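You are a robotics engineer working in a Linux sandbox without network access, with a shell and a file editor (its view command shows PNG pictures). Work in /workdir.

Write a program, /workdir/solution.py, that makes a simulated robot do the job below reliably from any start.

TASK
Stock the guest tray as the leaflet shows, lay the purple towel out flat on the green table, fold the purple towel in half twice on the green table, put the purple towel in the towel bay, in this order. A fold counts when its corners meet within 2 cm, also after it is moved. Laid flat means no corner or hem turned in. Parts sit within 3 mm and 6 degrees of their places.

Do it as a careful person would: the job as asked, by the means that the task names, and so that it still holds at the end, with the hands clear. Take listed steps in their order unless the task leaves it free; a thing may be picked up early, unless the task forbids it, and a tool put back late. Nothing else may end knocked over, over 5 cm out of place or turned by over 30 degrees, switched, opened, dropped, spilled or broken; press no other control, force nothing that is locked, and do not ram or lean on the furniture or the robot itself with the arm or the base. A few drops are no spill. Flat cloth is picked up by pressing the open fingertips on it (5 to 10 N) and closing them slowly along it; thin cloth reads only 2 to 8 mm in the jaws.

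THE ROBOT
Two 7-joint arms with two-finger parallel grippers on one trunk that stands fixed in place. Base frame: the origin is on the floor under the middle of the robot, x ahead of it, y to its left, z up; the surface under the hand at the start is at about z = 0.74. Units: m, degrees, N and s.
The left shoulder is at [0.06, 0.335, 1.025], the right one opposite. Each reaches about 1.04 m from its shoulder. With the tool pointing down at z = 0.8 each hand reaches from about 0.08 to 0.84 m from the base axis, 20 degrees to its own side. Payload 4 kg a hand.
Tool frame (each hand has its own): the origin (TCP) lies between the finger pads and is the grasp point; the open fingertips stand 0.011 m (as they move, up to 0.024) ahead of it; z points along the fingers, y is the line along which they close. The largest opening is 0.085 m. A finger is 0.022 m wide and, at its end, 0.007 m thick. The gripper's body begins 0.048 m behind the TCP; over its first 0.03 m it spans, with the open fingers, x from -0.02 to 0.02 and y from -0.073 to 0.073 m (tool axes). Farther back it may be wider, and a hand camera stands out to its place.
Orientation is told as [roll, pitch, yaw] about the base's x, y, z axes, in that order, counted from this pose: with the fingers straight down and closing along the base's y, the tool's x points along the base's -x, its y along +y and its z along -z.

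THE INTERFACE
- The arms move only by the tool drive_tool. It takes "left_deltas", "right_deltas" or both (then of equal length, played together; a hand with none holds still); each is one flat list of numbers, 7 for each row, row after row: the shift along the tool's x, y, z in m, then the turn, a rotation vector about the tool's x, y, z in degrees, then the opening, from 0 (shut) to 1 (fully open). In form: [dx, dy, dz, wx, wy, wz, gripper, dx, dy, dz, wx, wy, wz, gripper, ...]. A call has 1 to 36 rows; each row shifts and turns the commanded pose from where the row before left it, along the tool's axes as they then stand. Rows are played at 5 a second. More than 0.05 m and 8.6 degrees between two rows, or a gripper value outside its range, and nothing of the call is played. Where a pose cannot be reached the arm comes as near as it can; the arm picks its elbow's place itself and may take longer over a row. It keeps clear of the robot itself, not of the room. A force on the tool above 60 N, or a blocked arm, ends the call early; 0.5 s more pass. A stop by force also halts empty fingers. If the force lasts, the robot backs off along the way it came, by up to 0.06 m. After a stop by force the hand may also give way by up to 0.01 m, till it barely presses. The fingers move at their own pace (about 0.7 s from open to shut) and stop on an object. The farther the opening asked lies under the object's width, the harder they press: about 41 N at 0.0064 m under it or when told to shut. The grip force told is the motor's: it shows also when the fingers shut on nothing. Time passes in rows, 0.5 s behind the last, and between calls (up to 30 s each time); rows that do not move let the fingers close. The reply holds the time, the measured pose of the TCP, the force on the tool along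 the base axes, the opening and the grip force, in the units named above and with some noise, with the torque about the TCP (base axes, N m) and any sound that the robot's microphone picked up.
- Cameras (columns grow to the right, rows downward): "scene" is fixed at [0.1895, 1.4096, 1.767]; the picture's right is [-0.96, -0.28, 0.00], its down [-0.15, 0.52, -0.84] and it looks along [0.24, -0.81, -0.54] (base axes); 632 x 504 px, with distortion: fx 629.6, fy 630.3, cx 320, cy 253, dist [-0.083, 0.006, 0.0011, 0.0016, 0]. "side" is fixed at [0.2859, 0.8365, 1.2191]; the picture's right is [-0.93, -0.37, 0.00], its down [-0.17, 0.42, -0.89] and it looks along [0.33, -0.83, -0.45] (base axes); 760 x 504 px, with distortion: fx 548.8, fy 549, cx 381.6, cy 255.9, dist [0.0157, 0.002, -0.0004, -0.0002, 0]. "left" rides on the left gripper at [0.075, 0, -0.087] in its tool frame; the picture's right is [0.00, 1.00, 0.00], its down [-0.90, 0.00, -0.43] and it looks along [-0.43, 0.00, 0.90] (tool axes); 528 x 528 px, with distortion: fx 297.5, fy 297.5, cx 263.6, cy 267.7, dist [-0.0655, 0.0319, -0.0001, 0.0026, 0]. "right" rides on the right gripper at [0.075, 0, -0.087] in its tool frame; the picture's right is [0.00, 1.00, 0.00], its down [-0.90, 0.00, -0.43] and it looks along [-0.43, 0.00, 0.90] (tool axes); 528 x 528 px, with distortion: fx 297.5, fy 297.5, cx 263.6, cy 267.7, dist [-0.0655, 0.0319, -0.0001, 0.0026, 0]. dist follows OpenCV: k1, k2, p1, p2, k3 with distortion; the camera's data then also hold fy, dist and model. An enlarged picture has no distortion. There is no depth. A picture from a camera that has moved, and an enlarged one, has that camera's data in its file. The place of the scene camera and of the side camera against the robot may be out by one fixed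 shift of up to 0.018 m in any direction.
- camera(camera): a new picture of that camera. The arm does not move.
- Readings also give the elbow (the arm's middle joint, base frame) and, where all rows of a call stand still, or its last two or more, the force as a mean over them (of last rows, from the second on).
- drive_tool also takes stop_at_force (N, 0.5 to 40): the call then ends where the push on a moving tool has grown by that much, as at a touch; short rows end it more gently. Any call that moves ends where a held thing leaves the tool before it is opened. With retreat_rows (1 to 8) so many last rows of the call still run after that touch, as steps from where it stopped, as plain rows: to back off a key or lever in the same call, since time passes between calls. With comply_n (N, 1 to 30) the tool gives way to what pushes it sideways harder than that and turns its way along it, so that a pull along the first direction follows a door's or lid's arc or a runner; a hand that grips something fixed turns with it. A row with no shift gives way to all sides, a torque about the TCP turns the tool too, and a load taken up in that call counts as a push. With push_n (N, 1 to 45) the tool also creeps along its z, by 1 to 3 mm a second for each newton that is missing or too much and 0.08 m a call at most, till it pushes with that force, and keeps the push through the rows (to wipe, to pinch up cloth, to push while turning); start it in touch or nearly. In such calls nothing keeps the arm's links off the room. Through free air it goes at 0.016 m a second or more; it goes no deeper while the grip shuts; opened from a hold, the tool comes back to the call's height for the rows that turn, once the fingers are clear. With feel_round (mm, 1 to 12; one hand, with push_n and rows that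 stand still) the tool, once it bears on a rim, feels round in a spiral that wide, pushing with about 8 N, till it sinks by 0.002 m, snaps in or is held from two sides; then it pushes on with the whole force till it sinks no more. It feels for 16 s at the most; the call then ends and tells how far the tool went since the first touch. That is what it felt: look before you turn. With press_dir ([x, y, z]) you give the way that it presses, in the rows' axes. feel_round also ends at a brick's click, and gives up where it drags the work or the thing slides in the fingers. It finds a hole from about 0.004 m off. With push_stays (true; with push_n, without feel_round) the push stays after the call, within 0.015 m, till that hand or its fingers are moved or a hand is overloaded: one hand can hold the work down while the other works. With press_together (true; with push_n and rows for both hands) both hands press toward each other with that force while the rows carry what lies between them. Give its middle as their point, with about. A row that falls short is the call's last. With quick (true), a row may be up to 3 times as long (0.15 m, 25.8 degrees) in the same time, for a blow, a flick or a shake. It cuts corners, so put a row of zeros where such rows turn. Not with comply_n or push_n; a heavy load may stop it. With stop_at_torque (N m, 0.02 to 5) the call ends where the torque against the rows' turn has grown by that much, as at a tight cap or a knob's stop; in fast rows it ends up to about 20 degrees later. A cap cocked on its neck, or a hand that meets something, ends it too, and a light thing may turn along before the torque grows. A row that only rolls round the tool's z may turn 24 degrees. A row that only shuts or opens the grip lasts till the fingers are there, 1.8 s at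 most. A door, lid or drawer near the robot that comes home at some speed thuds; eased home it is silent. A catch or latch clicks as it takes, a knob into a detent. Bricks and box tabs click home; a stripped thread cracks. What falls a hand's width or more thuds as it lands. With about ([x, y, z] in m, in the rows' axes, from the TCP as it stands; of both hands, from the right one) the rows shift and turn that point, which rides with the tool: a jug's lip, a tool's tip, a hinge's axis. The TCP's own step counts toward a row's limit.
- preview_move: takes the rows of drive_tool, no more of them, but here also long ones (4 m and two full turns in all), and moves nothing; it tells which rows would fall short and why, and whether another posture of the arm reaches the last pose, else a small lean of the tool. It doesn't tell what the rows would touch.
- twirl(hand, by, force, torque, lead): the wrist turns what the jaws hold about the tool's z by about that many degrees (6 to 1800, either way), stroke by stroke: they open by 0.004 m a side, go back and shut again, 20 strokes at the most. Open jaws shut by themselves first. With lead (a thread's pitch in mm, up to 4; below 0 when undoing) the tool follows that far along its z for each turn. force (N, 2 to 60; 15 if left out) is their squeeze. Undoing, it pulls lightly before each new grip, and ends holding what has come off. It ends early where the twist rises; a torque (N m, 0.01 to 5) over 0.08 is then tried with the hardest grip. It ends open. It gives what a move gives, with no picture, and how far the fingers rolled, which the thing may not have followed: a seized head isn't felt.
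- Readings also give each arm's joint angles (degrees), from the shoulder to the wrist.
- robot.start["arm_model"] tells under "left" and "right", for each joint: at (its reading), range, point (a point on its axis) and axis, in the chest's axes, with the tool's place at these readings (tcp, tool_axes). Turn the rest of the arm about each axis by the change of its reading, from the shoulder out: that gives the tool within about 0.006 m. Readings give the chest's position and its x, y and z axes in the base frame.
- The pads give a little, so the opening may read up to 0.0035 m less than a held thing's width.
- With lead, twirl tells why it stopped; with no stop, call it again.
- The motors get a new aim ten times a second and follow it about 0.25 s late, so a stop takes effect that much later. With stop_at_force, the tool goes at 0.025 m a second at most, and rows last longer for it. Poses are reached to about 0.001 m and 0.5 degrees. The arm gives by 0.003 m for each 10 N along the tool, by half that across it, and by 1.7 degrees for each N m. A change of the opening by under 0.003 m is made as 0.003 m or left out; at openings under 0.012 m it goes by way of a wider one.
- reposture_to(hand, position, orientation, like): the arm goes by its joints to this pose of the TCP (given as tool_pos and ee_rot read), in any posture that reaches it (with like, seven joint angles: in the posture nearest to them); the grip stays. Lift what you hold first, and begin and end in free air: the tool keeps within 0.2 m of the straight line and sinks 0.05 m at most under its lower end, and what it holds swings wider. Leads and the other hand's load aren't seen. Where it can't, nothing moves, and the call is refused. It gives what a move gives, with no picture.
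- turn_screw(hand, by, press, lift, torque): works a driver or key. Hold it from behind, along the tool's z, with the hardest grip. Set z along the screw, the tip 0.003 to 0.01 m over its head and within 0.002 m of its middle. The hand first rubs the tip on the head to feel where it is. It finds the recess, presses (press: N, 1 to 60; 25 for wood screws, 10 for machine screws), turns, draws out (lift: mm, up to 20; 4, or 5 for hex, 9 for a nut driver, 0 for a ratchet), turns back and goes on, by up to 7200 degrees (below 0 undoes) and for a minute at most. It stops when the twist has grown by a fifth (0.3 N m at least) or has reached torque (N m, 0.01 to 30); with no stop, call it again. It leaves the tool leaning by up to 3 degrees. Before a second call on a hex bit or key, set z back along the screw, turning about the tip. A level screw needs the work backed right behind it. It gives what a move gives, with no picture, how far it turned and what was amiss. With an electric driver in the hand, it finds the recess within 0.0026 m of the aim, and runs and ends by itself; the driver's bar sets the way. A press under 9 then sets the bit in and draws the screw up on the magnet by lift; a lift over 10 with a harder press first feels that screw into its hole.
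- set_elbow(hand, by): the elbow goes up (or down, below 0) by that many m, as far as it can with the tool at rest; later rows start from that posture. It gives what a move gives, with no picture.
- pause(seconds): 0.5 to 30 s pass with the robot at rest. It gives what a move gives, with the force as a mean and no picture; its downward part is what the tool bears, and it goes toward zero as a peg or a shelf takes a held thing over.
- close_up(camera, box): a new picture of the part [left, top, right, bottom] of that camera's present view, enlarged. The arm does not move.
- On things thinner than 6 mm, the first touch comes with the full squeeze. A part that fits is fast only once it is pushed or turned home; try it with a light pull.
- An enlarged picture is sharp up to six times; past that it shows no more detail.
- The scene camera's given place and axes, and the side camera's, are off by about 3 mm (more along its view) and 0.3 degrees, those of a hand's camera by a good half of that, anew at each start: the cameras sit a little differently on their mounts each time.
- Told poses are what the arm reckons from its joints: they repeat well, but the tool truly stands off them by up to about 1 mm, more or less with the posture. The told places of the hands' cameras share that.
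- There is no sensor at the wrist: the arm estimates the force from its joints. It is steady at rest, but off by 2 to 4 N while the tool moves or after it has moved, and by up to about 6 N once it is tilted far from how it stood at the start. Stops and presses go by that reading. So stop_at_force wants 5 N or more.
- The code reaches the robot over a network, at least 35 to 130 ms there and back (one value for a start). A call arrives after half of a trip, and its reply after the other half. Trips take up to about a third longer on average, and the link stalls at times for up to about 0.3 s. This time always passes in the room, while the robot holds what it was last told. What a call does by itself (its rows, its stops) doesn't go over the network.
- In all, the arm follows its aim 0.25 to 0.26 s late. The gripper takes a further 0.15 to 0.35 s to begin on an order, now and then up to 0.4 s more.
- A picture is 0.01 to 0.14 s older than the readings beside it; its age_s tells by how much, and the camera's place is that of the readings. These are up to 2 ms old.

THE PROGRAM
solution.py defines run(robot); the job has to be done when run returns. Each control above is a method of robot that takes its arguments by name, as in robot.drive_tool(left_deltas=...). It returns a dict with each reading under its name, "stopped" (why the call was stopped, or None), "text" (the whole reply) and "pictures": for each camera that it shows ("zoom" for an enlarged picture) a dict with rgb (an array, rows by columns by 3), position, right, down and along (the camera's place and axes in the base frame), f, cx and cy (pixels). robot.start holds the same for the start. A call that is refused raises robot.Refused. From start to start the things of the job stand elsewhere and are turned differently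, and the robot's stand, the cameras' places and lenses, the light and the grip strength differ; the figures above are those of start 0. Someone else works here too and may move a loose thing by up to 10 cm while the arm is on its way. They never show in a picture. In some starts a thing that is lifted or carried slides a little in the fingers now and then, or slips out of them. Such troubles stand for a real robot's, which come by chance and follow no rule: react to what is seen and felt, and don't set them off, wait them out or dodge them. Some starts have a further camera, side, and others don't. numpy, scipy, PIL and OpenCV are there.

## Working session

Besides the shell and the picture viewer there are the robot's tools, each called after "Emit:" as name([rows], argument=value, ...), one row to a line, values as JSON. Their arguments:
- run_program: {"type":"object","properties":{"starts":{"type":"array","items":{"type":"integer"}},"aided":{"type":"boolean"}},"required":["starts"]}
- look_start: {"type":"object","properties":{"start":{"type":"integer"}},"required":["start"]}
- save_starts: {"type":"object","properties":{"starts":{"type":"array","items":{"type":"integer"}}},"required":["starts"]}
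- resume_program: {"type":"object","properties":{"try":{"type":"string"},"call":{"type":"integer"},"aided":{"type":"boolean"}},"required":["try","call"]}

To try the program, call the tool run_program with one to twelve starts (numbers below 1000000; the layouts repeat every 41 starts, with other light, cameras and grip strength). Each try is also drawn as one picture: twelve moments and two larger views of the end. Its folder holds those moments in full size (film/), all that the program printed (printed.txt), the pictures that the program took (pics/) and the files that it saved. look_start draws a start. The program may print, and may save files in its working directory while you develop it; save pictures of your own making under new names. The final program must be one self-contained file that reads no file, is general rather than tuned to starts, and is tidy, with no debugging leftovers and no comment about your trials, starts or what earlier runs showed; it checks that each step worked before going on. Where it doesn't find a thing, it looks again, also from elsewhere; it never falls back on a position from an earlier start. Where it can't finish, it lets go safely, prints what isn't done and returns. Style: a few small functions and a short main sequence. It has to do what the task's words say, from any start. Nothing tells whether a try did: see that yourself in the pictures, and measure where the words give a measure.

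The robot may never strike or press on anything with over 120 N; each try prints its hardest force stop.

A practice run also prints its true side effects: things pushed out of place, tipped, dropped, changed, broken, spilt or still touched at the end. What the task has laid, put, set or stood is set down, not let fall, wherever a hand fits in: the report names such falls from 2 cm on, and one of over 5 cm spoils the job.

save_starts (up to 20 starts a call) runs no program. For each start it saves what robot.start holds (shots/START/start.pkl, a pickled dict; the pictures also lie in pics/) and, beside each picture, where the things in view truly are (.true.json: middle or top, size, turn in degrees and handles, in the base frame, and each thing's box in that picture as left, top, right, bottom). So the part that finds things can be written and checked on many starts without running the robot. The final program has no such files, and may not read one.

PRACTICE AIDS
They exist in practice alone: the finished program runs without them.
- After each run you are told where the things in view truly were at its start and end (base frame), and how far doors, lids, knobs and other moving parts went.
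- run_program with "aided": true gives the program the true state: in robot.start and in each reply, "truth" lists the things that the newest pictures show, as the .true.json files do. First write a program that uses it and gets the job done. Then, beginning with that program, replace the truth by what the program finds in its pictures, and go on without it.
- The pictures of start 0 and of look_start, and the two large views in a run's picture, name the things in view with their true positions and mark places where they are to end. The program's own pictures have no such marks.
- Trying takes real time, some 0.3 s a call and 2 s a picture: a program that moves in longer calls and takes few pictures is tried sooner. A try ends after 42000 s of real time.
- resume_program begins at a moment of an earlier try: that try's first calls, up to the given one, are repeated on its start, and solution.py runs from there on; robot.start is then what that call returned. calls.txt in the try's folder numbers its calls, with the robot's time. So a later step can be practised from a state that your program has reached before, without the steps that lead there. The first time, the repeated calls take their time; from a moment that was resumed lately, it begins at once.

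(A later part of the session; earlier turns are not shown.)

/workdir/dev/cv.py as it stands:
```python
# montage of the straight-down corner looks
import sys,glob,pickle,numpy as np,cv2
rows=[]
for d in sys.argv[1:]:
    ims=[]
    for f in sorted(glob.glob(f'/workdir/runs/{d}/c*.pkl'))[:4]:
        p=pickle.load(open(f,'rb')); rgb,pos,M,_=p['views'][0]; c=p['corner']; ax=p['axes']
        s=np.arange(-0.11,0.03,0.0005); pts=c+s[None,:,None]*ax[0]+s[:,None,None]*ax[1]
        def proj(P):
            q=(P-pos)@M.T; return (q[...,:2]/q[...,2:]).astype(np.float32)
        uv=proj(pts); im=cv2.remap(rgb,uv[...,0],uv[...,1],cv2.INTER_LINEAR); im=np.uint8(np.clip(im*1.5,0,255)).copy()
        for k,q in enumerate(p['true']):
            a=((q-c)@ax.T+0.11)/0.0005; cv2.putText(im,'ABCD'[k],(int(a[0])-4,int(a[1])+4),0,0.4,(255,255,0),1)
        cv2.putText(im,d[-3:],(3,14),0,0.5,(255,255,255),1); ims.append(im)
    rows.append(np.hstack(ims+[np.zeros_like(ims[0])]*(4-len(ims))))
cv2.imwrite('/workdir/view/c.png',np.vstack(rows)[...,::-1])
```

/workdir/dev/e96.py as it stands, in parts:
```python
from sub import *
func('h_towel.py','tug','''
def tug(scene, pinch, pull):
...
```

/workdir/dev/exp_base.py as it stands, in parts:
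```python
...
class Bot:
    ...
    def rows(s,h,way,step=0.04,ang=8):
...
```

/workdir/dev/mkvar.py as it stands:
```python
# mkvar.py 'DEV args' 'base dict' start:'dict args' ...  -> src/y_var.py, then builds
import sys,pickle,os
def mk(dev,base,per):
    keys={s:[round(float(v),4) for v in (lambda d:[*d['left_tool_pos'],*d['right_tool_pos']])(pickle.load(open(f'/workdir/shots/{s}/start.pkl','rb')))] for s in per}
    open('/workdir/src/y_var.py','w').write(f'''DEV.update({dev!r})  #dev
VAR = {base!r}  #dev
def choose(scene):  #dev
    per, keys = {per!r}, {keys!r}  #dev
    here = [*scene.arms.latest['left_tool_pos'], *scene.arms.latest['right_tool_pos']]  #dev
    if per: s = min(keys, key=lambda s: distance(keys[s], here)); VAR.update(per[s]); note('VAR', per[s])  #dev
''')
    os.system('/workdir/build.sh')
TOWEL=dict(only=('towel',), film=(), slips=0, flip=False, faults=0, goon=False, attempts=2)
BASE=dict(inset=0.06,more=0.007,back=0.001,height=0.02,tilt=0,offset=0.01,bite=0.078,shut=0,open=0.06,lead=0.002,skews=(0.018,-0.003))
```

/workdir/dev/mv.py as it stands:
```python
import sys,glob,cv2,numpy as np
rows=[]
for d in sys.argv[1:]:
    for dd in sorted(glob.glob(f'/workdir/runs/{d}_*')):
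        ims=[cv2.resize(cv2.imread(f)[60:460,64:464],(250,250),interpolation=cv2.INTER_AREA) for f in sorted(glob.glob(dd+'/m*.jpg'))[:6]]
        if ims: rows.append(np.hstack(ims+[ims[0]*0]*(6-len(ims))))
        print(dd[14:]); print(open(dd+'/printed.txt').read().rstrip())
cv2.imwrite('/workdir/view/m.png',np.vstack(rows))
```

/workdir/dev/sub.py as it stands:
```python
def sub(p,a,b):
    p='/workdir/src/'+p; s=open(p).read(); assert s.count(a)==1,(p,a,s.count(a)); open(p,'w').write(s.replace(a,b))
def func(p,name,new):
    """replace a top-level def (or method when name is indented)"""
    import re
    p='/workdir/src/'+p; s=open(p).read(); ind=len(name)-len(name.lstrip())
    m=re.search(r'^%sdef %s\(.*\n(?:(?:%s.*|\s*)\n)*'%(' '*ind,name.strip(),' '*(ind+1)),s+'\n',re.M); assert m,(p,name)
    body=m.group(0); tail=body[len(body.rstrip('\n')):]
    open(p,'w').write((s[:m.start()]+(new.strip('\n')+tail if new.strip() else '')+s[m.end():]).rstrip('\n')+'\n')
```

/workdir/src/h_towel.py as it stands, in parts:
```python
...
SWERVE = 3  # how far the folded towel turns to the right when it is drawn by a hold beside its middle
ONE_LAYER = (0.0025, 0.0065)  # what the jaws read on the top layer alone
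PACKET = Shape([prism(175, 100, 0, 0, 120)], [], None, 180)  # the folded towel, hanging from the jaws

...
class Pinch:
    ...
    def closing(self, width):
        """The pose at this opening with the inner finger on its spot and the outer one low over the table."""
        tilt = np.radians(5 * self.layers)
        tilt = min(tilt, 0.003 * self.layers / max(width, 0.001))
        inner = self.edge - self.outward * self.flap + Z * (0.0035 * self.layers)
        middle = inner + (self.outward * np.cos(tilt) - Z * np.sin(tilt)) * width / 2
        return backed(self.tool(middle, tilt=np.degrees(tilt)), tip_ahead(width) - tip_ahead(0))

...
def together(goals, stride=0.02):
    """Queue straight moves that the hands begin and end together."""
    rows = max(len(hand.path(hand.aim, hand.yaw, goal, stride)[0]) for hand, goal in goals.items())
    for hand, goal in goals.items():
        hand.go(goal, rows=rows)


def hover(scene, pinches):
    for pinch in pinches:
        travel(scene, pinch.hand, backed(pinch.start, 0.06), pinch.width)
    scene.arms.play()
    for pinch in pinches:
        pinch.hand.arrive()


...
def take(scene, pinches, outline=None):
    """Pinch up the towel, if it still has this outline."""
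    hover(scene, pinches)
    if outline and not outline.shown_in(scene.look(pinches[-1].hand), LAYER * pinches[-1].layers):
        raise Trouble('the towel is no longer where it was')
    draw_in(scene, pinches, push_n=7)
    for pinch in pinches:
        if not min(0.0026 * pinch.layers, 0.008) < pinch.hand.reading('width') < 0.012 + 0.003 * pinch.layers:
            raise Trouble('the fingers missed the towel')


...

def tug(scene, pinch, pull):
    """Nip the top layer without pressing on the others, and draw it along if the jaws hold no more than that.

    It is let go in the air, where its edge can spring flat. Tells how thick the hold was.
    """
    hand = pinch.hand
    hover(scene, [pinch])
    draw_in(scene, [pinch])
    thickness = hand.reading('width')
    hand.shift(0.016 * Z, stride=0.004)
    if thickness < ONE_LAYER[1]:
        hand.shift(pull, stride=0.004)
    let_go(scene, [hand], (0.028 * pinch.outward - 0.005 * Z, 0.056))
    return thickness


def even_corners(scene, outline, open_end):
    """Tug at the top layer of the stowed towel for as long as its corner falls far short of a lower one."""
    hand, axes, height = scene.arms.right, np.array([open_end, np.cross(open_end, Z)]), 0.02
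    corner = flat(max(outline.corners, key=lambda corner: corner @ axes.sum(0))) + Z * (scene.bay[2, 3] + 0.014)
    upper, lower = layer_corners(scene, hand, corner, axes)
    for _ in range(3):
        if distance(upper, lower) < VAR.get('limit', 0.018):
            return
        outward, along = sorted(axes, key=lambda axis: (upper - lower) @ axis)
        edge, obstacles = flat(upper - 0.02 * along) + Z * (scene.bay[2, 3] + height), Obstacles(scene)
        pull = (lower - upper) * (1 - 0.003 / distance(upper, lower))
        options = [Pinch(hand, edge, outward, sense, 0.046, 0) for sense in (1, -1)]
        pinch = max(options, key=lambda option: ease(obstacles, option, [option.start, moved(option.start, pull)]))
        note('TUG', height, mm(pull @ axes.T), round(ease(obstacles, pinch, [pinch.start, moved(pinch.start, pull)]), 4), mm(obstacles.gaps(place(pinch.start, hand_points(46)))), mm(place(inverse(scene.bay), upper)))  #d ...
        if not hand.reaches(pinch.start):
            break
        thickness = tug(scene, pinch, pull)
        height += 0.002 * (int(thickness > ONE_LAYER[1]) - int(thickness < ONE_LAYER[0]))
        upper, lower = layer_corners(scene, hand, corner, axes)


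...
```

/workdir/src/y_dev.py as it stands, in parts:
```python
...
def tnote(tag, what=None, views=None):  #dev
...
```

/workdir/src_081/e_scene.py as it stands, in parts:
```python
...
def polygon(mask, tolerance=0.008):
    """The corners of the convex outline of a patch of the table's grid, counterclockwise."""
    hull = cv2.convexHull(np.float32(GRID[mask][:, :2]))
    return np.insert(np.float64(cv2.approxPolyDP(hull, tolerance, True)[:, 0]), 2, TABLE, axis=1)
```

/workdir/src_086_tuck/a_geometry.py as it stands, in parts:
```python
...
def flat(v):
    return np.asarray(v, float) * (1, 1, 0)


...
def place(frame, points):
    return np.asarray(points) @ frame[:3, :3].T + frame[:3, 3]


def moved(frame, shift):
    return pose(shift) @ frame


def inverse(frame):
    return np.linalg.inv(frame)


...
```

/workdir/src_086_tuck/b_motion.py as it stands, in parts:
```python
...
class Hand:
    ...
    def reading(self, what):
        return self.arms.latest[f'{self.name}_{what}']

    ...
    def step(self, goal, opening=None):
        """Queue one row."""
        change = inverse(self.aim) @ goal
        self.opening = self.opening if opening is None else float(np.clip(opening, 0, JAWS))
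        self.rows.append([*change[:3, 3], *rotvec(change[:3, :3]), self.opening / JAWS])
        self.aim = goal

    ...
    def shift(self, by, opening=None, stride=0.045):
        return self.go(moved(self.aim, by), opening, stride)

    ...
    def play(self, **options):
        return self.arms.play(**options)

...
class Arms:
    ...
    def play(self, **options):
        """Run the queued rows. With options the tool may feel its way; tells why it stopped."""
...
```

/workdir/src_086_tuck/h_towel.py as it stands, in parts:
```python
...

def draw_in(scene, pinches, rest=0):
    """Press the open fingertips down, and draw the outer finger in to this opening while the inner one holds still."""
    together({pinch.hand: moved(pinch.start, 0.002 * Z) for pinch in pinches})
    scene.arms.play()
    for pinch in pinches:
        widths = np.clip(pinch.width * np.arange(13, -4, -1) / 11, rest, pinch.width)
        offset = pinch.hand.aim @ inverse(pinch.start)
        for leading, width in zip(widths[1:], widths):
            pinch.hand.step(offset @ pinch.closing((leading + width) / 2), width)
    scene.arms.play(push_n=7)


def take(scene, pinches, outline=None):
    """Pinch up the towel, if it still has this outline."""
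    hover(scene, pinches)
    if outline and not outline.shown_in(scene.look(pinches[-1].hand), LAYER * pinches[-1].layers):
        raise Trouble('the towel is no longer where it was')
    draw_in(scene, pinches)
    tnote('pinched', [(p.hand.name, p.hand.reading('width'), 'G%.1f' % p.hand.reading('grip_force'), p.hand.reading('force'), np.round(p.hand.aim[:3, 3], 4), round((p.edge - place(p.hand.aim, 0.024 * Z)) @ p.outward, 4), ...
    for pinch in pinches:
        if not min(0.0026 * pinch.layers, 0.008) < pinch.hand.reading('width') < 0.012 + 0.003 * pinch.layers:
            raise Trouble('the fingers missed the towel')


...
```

```bash
cd /workdir; python3 dev/tx.py 096; for d in runs/096_*; do echo $d; grep -h "CORNERS\|TUG\|nipped\|stopped" $d/log.txt | sed 's/\[[0-9]* [0-9]* [0-9]*\]//; s/np.float64//' | cut -c1-130; done; python3 dev/cv.py 096_start867 096_start869 096_start872 096_start873 096_start877
```

```text
096_866 d1 T0 l1  AB,DC   2,  7   4,  0 | aim  -4, 12 | ABD   5, 16  -2,  6   8,  1 zB 22 [15 16] | bay   5,  8  -2, -5   3,  5 zB 22 [14 14] 
096_867 d2 T0 l1  AB,DC   8,  4   5, -3 | aim  -7,  5 | ABD   3, 15  -5, -2   7, -3 zB 25 [18 18] | bay   4, 12  -2,-14   5,  0 zB 25 [26 26] 
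096_868 d1 T0 r1  AB,DC  -5,  4   4, -5 | aim   3,  9 | ABD   1, 13   5,  1   7, -4 zB 21 [18 18] | bay  -1, 12   4, -7   5, -4 zB 21 [19 19] 
096_869 d2 T0 l1  AB,DC   3,  1   2,  0 | aim   0,  7 | ABD  -1, 32  -1,  3   5,  0 zB 24 [32 32] | bay  -7, 40   5, 10   5, 11 zB 24 [32 40] 
096_870 d2 T0 r1  AB,DC   2,  5   3, -2 | aim  -1,  8 | ABD   1, 17  -2,  3   5, -2 zB 25 [19 19] | bay  -1, 15   0, -7   4,  0 zB 28 [21 21] 
096_871 d1 T0 r1  AB,DC   0,  4   0, -6 | aim  -4,  5 | ABD   2,  9  -3,  2   6, -6 zB 22 [14 14] | bay   3, -2   1,-12   5, -5 zB 21 [12 12] 
096_872 d2 T0 l1  AB,DC   2,  6  -4, -4 | aim  -6,  8 | ABD  -4, 10  -4, -3  -1, -3 zB 21 [13 13] | bay  -5,  8  -4,-11  -4,  5 zB 20 [19 19] 
096_873 d2 T0 r1  AB,DC  -3,  0   1, -4 | aim   0,  1 | ABD   4, 13   5, -4   3, -4 zB 24 [17 17] | bay   5,  8   3,-14   1, -1 zB 26 [21 21] 
096_874 d1 T0 l1  AB,DC  -2,  3   1, -3 | aim  -2, 10 | ABD   4, 13   0,  1   4, -3 zB 20 [16 16] | bay   3,  9   3,-12   3, -2 zB 21 [20 20] 
096_875 d1 T0 l1  AB,DC   1,  1   3, -1 | aim  -4, 10 | ABD  -2, 18  -4, -2   5, -2 zB 23 [21 21] | bay  -1, 15  -4,-10   5, -2 zB 23 [25 25] 
096_876 d2 T0 r1  AB,DC  -3,  2   0,-11 | aim  -5,  8 | ABD  -6, 14  -6,  1   2,-10 zB 24 [25 25] | bay  -8,  9  -4,-12   1, -6 zB 24 [21 21] 
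096_877 d1 T0 l1  AB,DC   0, -1   4, -1 | aim  -2, 12 | ABD   6, 17   3,  1   6, -1 zB 21 [18 18] | bay   5, 17   2, -7   5,  2 zB 22 [23 23] 
runs/096_start866
 CORNERS ([15, 6], [-2, -2], [[1, -2], [-12, -8], [-7, -6], [-2, -4]], [13, 22, 3, 8], (0.759), 1)
 TUG 0.02 [12, 5] 0.0116 [25, 20, 93, 23, 115, 28] [-78, -61, 14]
 TOWEL nipped [('right', 0.004, 'G36.1', [0.0, -1.6, 0.9], array([ 0.6044, -0.6165,  0.7912]), (0.0421), [-27.2, 55.4, 1.4, 65.8, 
 CORNERS ([14, -1], [-2, 0], [[-5, 1], [-17, 1], [-14, -3], [-8, -1]], [13, 21, 3, 8], (0.759), 0)
runs/096_start867
 CORNERS ([28, 8], [-2, -4], [[1, -1], [-25, -7], [-11, -5], [-11, 0]], [12, 25, 3, 9], (0.759), 0)
 TUG 0.02 [25, 7] 0.0056 [25, 20, 116, 26, 26, 90] [58, -79, 14]
 TOWEL nipped [('right', 0.0039, 'G27.9', [0.0, -1.6, 0.2], array([ 0.4323, -0.4637,  0.7915]), (0.0406), [-6.7, 34.9, 18.7, 116.2
 CORNERS ([23, 1], [-4, -2], [[-1, 1], [-21, 0], [-13, -3], [-13, 2]], [12, 22, 3, 9], (0.759), 1)
 TUG 0.02 [20, 1] 0.0075 [25, 20, 120, 17, 24, 92] [60, -88, 14]
 TOWEL nipped [('right', 0.0036, 'G46.1', [-0.6, -0.8, 1.6], array([ 0.4234, -0.4656,  0.7919]), (0.0412), [-6.4, 34.4, 19.6, 117.
 CORNERS ([0, 1], [38, 2], [[-3, 1], [-42, -2], [-14, -3], [-14, 2]], [12, 20, 3, 9], (0.759), 0)
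runs/096_start868
 CORNERS ([20, -4], [-1, -1], [[0, 0], [-19, 5], [-12, 1], [-16, 7]], [9, 21, 3, 9], (0.759), 0)
 TUG 0.02 [17, -3] 0.0022 [25, 20, 117, 24, 15, 101] [70, -82, 14]
 TOWEL nipped [('right', 0.005, 'G21.3', [-1.4, 0.9, -0.6], array([ 0.5121, -0.5533,  0.7912]), (0.0408), [-15.2, 44.2, 18.0, 93.9
 CORNERS ([12, -3], [-2, 0], [[-8, 3], [-17, 6], [-19, 3], [-23, 9]], [10, 20, 3, 10], (0.759), 0)
runs/096_start869
 CORNERS ([33, -11], [-3, -2], [[6, -4], [-24, 9], [-34, 4], [-23, 9]], [3, 24, 3, 10], (0.759), 0)
 TUG 0.02 [30, -10] 0.0 [25, 20, 118, 21, 20, 95] [64, -84, 14]
 TOWEL nipped [('right', 0.004, 'G28.9', [-1.2, -1.6, 1.3], array([ 0.5014, -0.5327,  0.7913]), (0.0412), [-13.5, 42.2, 17.7, 98.3
 CORNERS ([30, 8], [8, 0], [[5, 5], [-33, -5], [-37, 5], [-27, 11]], [3, 19, 3, 8], (0.759), 1)
 TUG 0.02 [27, 7] 0.0 [25, 20, 112, 33, 19, 97] [65, -72, 14]
 TOWEL nipped [('right', 0.0047, 'G11.2', [-2.0, -1.7, 0.2], array([ 0.5125, -0.5284,  0.7918]), (0.0416), [-12.4, 43.1, 17.9, 96.
 CORNERS ([23, 12], [0, -2], [[-14, 13], [-36, -1], [-58, 6], [-49, 14]], [3, 14, 3, 7], (0.759), 0)
 TUG 0.02 [20, 11] 0.0102 [25, 20, 114, 31, 29, 87] [54, -75, 14]
 TOWEL nipped [('right', 0.004, 'G45.7', [-2.8, -0.5, 0.5], array([ 0.5051, -0.5197,  0.7908]), (0.0418), [-12.3, 42.1, 17.1, 98.5
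 CORNERS ([26, 6], [3, -3], [[-19, 18], [-47, 10], [-64, 9], [-55, 16]], [3, 14, 3, 6], (0.759), 0)
runs/096_start870
 CORNERS ([26, -2], [-4, -2], [[-2, 0], [-24, 1], [-17, 1], [-17, 5]], [25, 28, 3, 10], (0.759), 0)
 TUG 0.02 [23, -2] -0.0012 [25, 20, 30, 9, 107] [77, -75, 14]
 TOWEL nipped [('right', 0.0049, 'G39.0', [0.7, 0.1, 0.2], array([ 0.5899, -0.6633,  0.7911]), (0.0414), [-17.6, 59.5, 33.2, 63.4,
 CORNERS ([15, 0], [-2, -3], [[-8, 3], [-21, 3], [-22, 4], [-21, 7]], [20, 28, 3, 9], (0.759), 0)
runs/096_start871
 CORNERS ([9, 1], [2, -3], [[6, -3], [-4, -5], [8, -6], [3, -1]], [13, 21, 3, 8], (0.759), 20)
runs/096_start872
 CORNERS ([23, 0], [-3, -1], [[0, -3], [-20, -3], [-9, 2], [-4, -2]], [13, 20, 3, 8], (0.759), 0)
 TUG 0.02 [20, 0] 0.0077 [25, 145, 20, 91, 24, 118, 21] [-84, -59, 14]
 TOWEL nipped [('right', 0.0036, 'G46.8', [-0.4, -0.3, 1.2], array([ 0.3977, -0.5251,  0.7906]), (0.0421), [-12.8, 35.5, 24.7, 117
 CORNERS ([0, 4], [35, 4], [[-8, 1], [-44, -7], [-16, 4], [-12, 2]], [13, 20, 3, 8], (0.759), 0)
runs/096_start873
 CORNERS ([26, 1], [-5, 0], [[0, -1], [-22, -2], [-8, -5], [-10, -4]], [11, 26, 3, 8], (0.759), 0)
 TUG 0.02 [23, 1] 0.0055 [25, 20, 92, 24, 120, 18] [-87, -60, 14]
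 TOWEL nipped [('right', 0.0041, 'G29.5', [-2.4, -1.8, 0.4], array([ 0.5628, -0.5793,  0.7911]), (0.0428), [-13.9, 50.2, 23.1, 81.
 CORNERS ([23, 28], [7, -28], [[-3, 0], [-34, 1], [-10, -4], [-13, -3]], [12, 20, 3, 8], (0.759), 0)
 TUG 0.02 [21, 26] 0.0 [25, 20, 107, 49, 96, 20] [-62, -59, 14]
 TOWEL nipped [('right', 0.0036, 'G48.0', [-0.8, -0.1, -0.1], array([ 0.5822, -0.6282,  0.7911]), (0.0424), [-28.0, 53.7, 3.7, 69.
 CORNERS ([25, 4], [-3, 0], [[0, -2], [-22, -7], [-7, -7], [-10, -4]], [12, 20, 3, 8], (0.759), 0)
 TUG 0.02 [22, 4] 0.0046 [25, 20, 94, 22, 117, 23] [-82, -62, 14]
 TOWEL nipped [('right', 0.0041, 'G47.7', [-2.0, -0.9, -0.9], array([ 0.5652, -0.5847,  0.7918]), (0.0424), [-14.2, 50.9, 23.5, 79
 CORNERS ([2, 0], [26, -2], [[3, -2], [-26, -1], [-5, -7], [-8, -4]], [11, 20, 3, 8], (0.759), 0)
runs/096_start874
 CORNERS ([23, 1], [-3, -1], [[0, -4], [-20, -4], [-8, -6], [-10, -3]], [12, 21, 3, 8], (0.759), 0)
 TUG 0.02 [20, 1] 0.0 [25, 20, 27, 115, 101, 14] [-70, 79, 14]
 TOWEL nipped [('right', 0.0038, 'G39.2', [0.5, -2.7, -0.5], array([ 0.6879, -0.4576,  0.7911]), (0.0424), [-15.1, 59.3, -8.5, 57.
 CORNERS ([15, -1], [-3, -1], [[-3, -2], [-15, 0], [-9, -4], [-12, -2]], [12, 20, 3, 8], (0.759), 0)
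runs/096_start875
 CORNERS ([28, 4], [-2, -2], [[0, 0], [-25, -3], [-15, 1], [-16, 6]], [9, 23, 3, 10], (0.759), 1)
 TUG 0.02 [25, 4] 0.0 [25, 20, 96, 19, 116, 26] [-79, -65, 14]
 TOWEL nipped [('right', 0.0043, 'G27.2', [-0.2, -1.8, -0.8], array([ 0.5846, -0.5041,  0.7909]), (0.0415), [-6.6, 49.3, 21.1, 83.
 CORNERS ([22, -2], [-3, -1], [[-2, 2], [-21, 4], [-16, 3], [-19, 8]], [10, 21, 3, 10], (0.759), 0)
 TUG 0.02 [19, -2] 0.0016 [25, 20, 99, 16, 120, 19] [-87, -68, 14]
 TOWEL nipped [('right', 0.0036, 'G39.4', [-0.4, -1.1, -0.6], array([ 0.5758, -0.506 ,  0.7913]), (0.042), [-6.6, 48.5, 21.7, 84.8
 CORNERS ([15, 0], [-2, -2], [[-3, 4], [-17, 5], [-17, 5], [-19, 10]], [11, 20, 3, 9], (0.759), 1)
runs/096_start876
 CORNERS ([16, -2], [5, -3], [[7, -4], [-14, 1], [-3, 4], [-9, 5]], [10, 24, 3, 10], (0.759), 29)
 TUG 0.02 [13, -2] -2.0169 [25, 20, 109, 8, 30] [-76, -79, 14]
runs/096_start877
 CORNERS ([26, 4], [-2, -2], [[0, -2], [-24, -5], [-17, -7], [-15, -2]], [24, 22, 3, 9], (0.759), 0)
 TUG 0.02 [23, 4] 0.0 [25, 20, 28, 115, 103, 13] [-72, 77, 14]
 TOWEL nipped [('right', 0.0076, 'G27.0', [-1.7, -3.9, 0.4], array([ 0.565 , -0.3377,  0.7911]), (0.0418), [15.7, 45.6, 27.6, 94.1
 CORNERS ([24, 5], [-3, -1], [[-41, 4], [-41, -4], [-22, -4], [-21, 1]], [13, 31, 3, 9], (0.759), 0)
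 TUG 0.022 [21, 4] 0.0119 [27, 22, 25, 118, 87, 30] [-54, 80, 14]
 TOWEL nipped [('right', 0.0094, 'G40.5', [-1.6, -0.7, -0.7], array([ 0.565 , -0.3186,  0.7936]), (0.0424), [18.8, 45.5, 28.7, 94.
 CORNERS ([3, 0], [21, 1], [[-72, 5], [-45, -1], [-24, -4], [-22, 2]], [10, 20, 3, 9], (0.759), 0)
```

View /workdir/view/c.png

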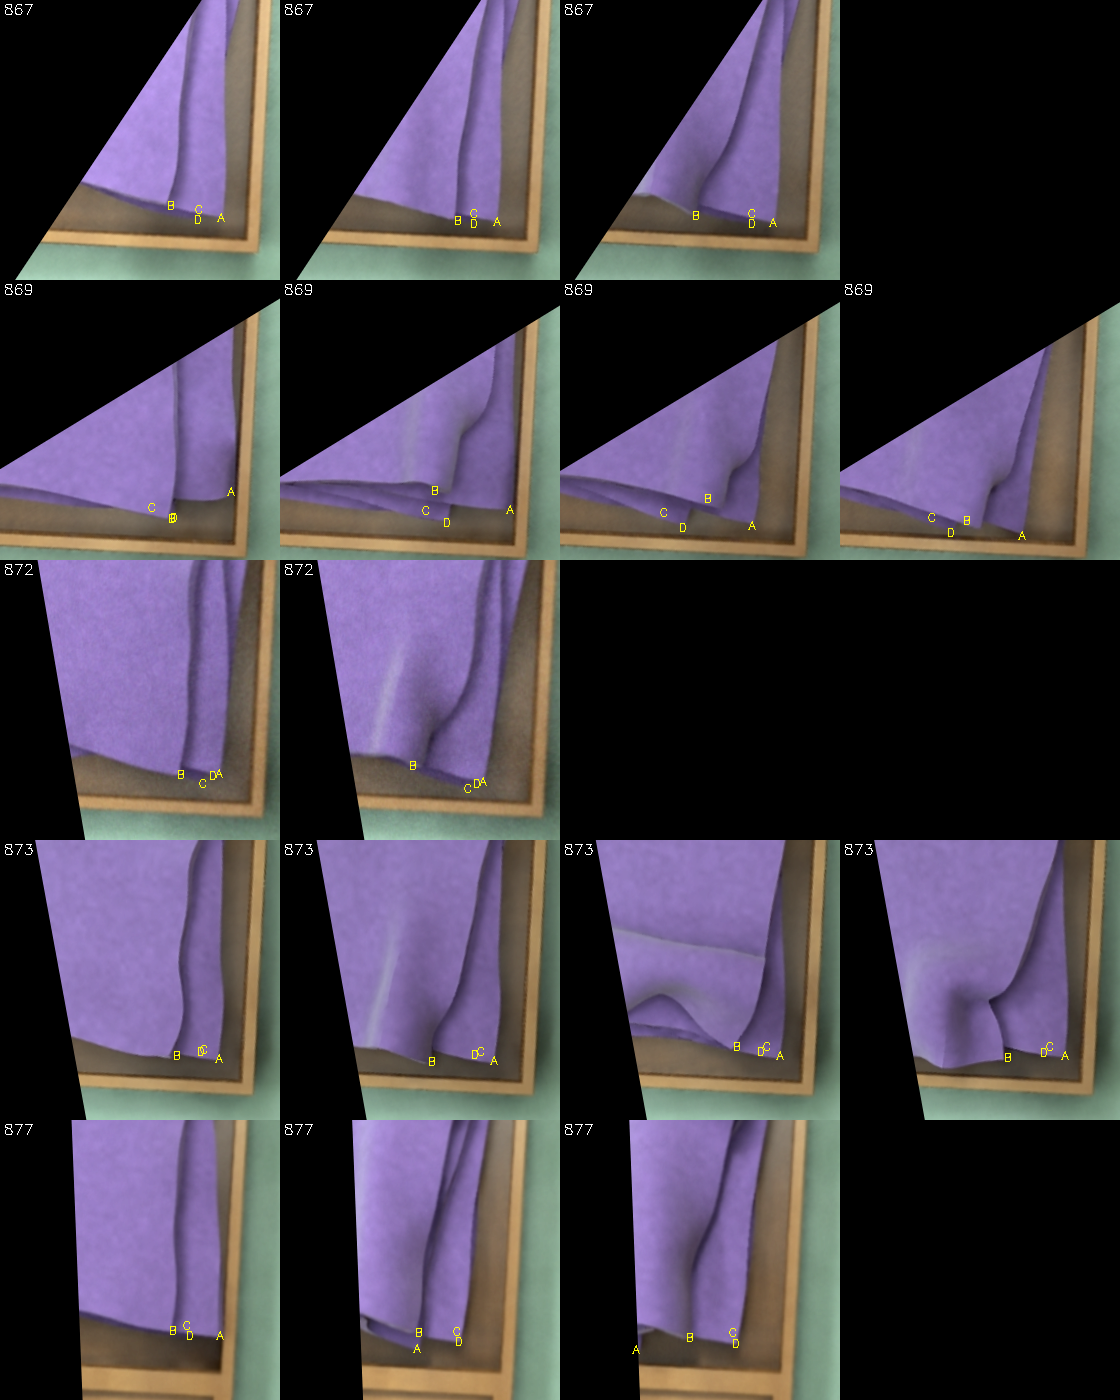

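```bash
cd /workdir/dev; python3 sk.py "spatula(robot,hand,film=True)"
```

```text
2244 solution.py
```

Emit:
resume_program(try="092_start865", call=69, aided=true)

```text
start 865: the program ran to its end; ended at 158 s after 12 calls; force stops 0; side effects: none; picture: runs/097_start865/film.png
truly, at the start (base frame, m): guest tray middle [0.621, -0.445, 0.753], turned -69.0 degrees; green rinsing cup middle [0.562, 0.339, 0.784], turned -90.0 degrees; green cup lid middle [0.472, 0.338, 0.761], turned -90.0 degrees; shampoo bottle middle [0.642, 0.224, 0.79], turned -90.0 degrees; body wash bottle middle [0.572, 0.224, 0.79], turned -90.0 degrees; white soap dish middle [0.364, 0.195, 0.754], turned -160.0 degrees; yellow soap bar middle [0.492, 0.238, 0.759], turned -90.0 degrees; toothbrush box middle [0.647, 0.359, 0.827], turned -90.0 degrees; toothbrush box middle [0.647, 0.299, 0.827], turned -90.0 degrees; purple towel middle [0.604, -0.063, 0.754], its own corners [[0.746, 0.042, 0.743], [0.507, 0.121, 0.744], [0.474, -0.17, 0.743], [0.664, -0.246, 0.758]], 63% lying open; green table top [0.72, -0.05, 0.74], turned -90.0 degrees; towel bay top [0.556, -0.47, 0.745], turned -69.0 degrees; grey parts board middle [0.527, 0.283, 0.753], turned -90.0 degrees
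truly, at the end (base frame, m): guest tray middle [0.621, -0.445, 0.753], turned -69.0 degrees; green rinsing cup middle [0.562, 0.339, 0.784], turned -90.0 degrees; green cup lid middle [0.472, 0.338, 0.761], turned -90.0 degrees; shampoo bottle middle [0.642, 0.224, 0.79], turned -90.0 degrees; body wash bottle middle [0.572, 0.224, 0.79], turned -90.0 degrees; white soap dish middle [0.364, 0.195, 0.754], turned -160.0 degrees; yellow soap bar middle [0.492, 0.238, 0.759], turned -90.0 degrees; toothbrush box middle [0.647, 0.359, 0.827], turned -90.0 degrees; toothbrush box middle [0.647, 0.299, 0.827], turned -90.0 degrees; purple towel middle [0.553, -0.479, 0.758], its own corners [[0.514, -0.586, 0.756], [0.502, -0.565, 0.767], [0.509, -0.575, 0.748], [0.505, -0.575, 0.753]], 27% lying open; green table top [0.72, -0.05, 0.74], turned -90.0 degrees; towel bay top [0.556, -0.47, 0.745], turned -69.0 degrees; grey parts board middle [0.527, 0.283, 0.753], turned -90.0 degrees
start ABD   1, 10   3,-12   5, -2 C [82 74] z [10 21  3  9] top 33 [22]
spat0 ABD  -1, 12   3,-12   4, -1 C [81 81] z [11 22  3  8] top 36 [24]
      force [1.5, -1.0, -0.7] [3.1, -1.0, -2.1] width 0.0036 pull 18
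```

```bash
cd /workdir/dev && python3 mv.py 097 095
```

```text
097_start865
start ABD   1, 10   3,-12   5, -2 C [82 74] z [10 21  3  9] top 33 [22]
spat0 ABD  -1, 12   3,-12   4, -1 C [81 81] z [11 22  3  8] top 36 [24]
      force [1.5, -1.0, -0.7] [3.1, -1.0, -2.1] width 0.0036 pull 18
095_start865
start ABD   1, 10   3,-12   5, -2 C [82 74] z [10 21  3  9] top 33 [22]
tug0 ABD   0, 11   0,  3   4, -1 C [84 73] z [11 22  3  9] top 33 [12]
      force [1.9, -0.8, 1.1] width 0.0052
```

View /workdir/view/m.png

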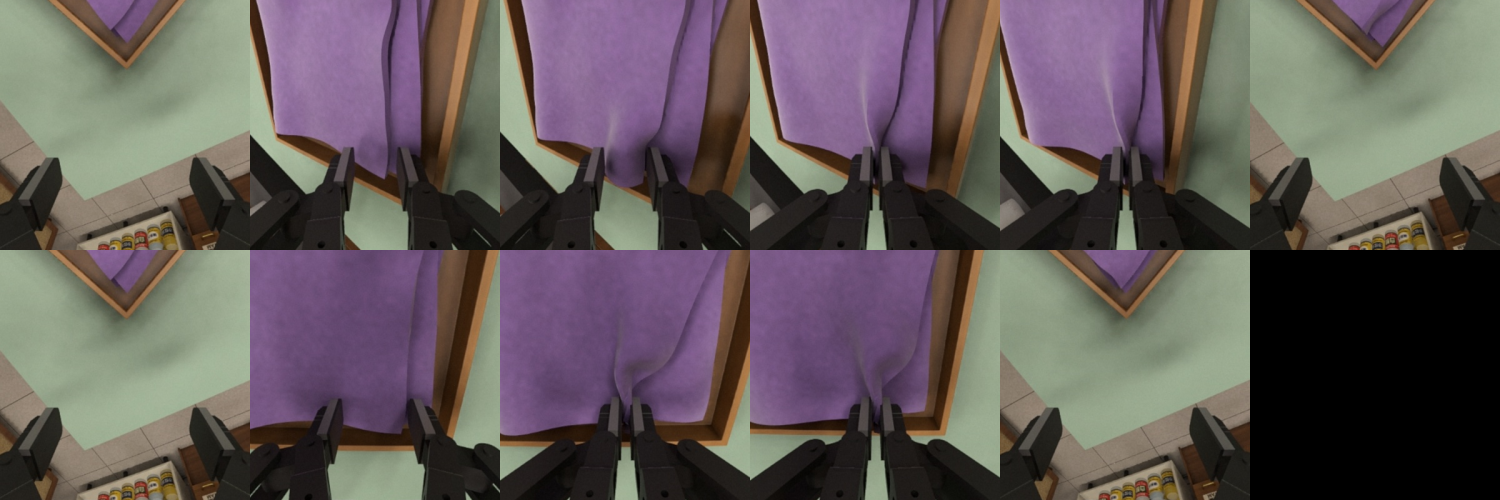

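```bash
cd /workdir/dev && cat > e98.py <<'EOF'
from sub import *
func('h_towel.py','draw_in','''
def draw_in(scene, pinches, rest=0):
    """Bring the open fingertips down, and queue the rows that draw the outer finger in while the inner one holds still."""
    together({pinch.hand: moved(pinch.start, 0.002 * Z) for pinch in pinches})
    scene.arms.play()
    for pinch in pinches:
        widths = np.clip(pinch.width * np.arange(13, -4, -1) / 11, rest, pinch.width)
        offset = pinch.hand.aim @ inverse(pinch.start)
        for leading, width in zip(widths[1:], widths):
            pinch.hand.step(offset @ pinch.closing((leading + width) / 2), width)
''')
sub('h_towel.py','''    draw_in(scene, pinches, push_n=7)
''','''    draw_in(scene, pinches)
    scene.arms.play(push_n=7)
    tnote('pinched', [(p.hand.name, p.hand.reading('width'), 'G%.1f' % p.hand.reading('grip_force'), p.hand.reading('force'), np.round(p.hand.aim[:3, 3], 4), round((p.edge - place(p.hand.aim, 0.024 * Z)) @ p.outward, 4), p.hand.reading('joint angles')) for p in pinches])  #dev
''')
func('h_towel.py','tug','''
def tug(scene, pinch, pull):
    """Nip the top layer lightly, draw it along, and let it go in the air, where its edge can spring flat."""
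    hover(scene, [pinch])
    draw_in(scene, [pinch], VAR['rest'])
    del pinch.hand.rows[-VAR['cut']:]  #dev
    pinch.hand.shift(0.012 * Z, stride=0.006).shift(pull + 0.004 * Z, stride=0.008)
    for part in (0.33, 0.67, 1, 1):
        pinch.hand.shift((0.008 * pinch.outward - 0.0015 * Z) * (pinch.hand.opening < 0.055), VAR['rest'] + (0.056 - VAR['rest']) * part)
    pinch.hand.shift(0.06 * Z, stride=0.015).play()
''')
sub('h_towel.py','''        thickness = tug(scene, pinch, pull)
        height += 0.002 * (int(thickness > ONE_LAYER[1]) - int(thickness < ONE_LAYER[0]))
''','''        tug(scene, pinch, pull)
''')
sub('h_towel.py',"ONE_LAYER = (0.0025, 0.0065)  # what the jaws read on the top layer alone\n","")
from mkvar import *; mk(dict(TOWEL, attempts=2), dict(skews=(0.009,-0.002), limit=0.016, rest=0.009, cut=3), {})
EOF
python3 e98.py; grep -n "def tug" -A12 ../src/h_towel.py
```

```text
2237 solution.py
364:def tug(scene, pinch, pull):
365-    """Nip the top layer lightly, draw it along, and let it go in the air, where its edge can spring flat."""
366-    hover(scene, [pinch])
367-    draw_in(scene, [pinch], VAR['rest'])
368-    del pinch.hand.rows[-VAR['cut']:]  #dev
369-    pinch.hand.shift(0.012 * Z, stride=0.006).shift(pull + 0.004 * Z, stride=0.008)
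370-    for part in (0.33, 0.67, 1, 1):
371-        pinch.hand.shift((0.008 * pinch.outward - 0.0015 * Z) * (pinch.hand.opening < 0.055), VAR['rest'] + (0.056 - VAR['rest']) * part)
372-    pinch.hand.shift(0.06 * Z, stride=0.015).play()
373-
374-
375-def even_corners(scene, outline, open_end):
376-    """Tug at the top layer of the stowed towel for as long as its corner falls far short of a lower one."""
```

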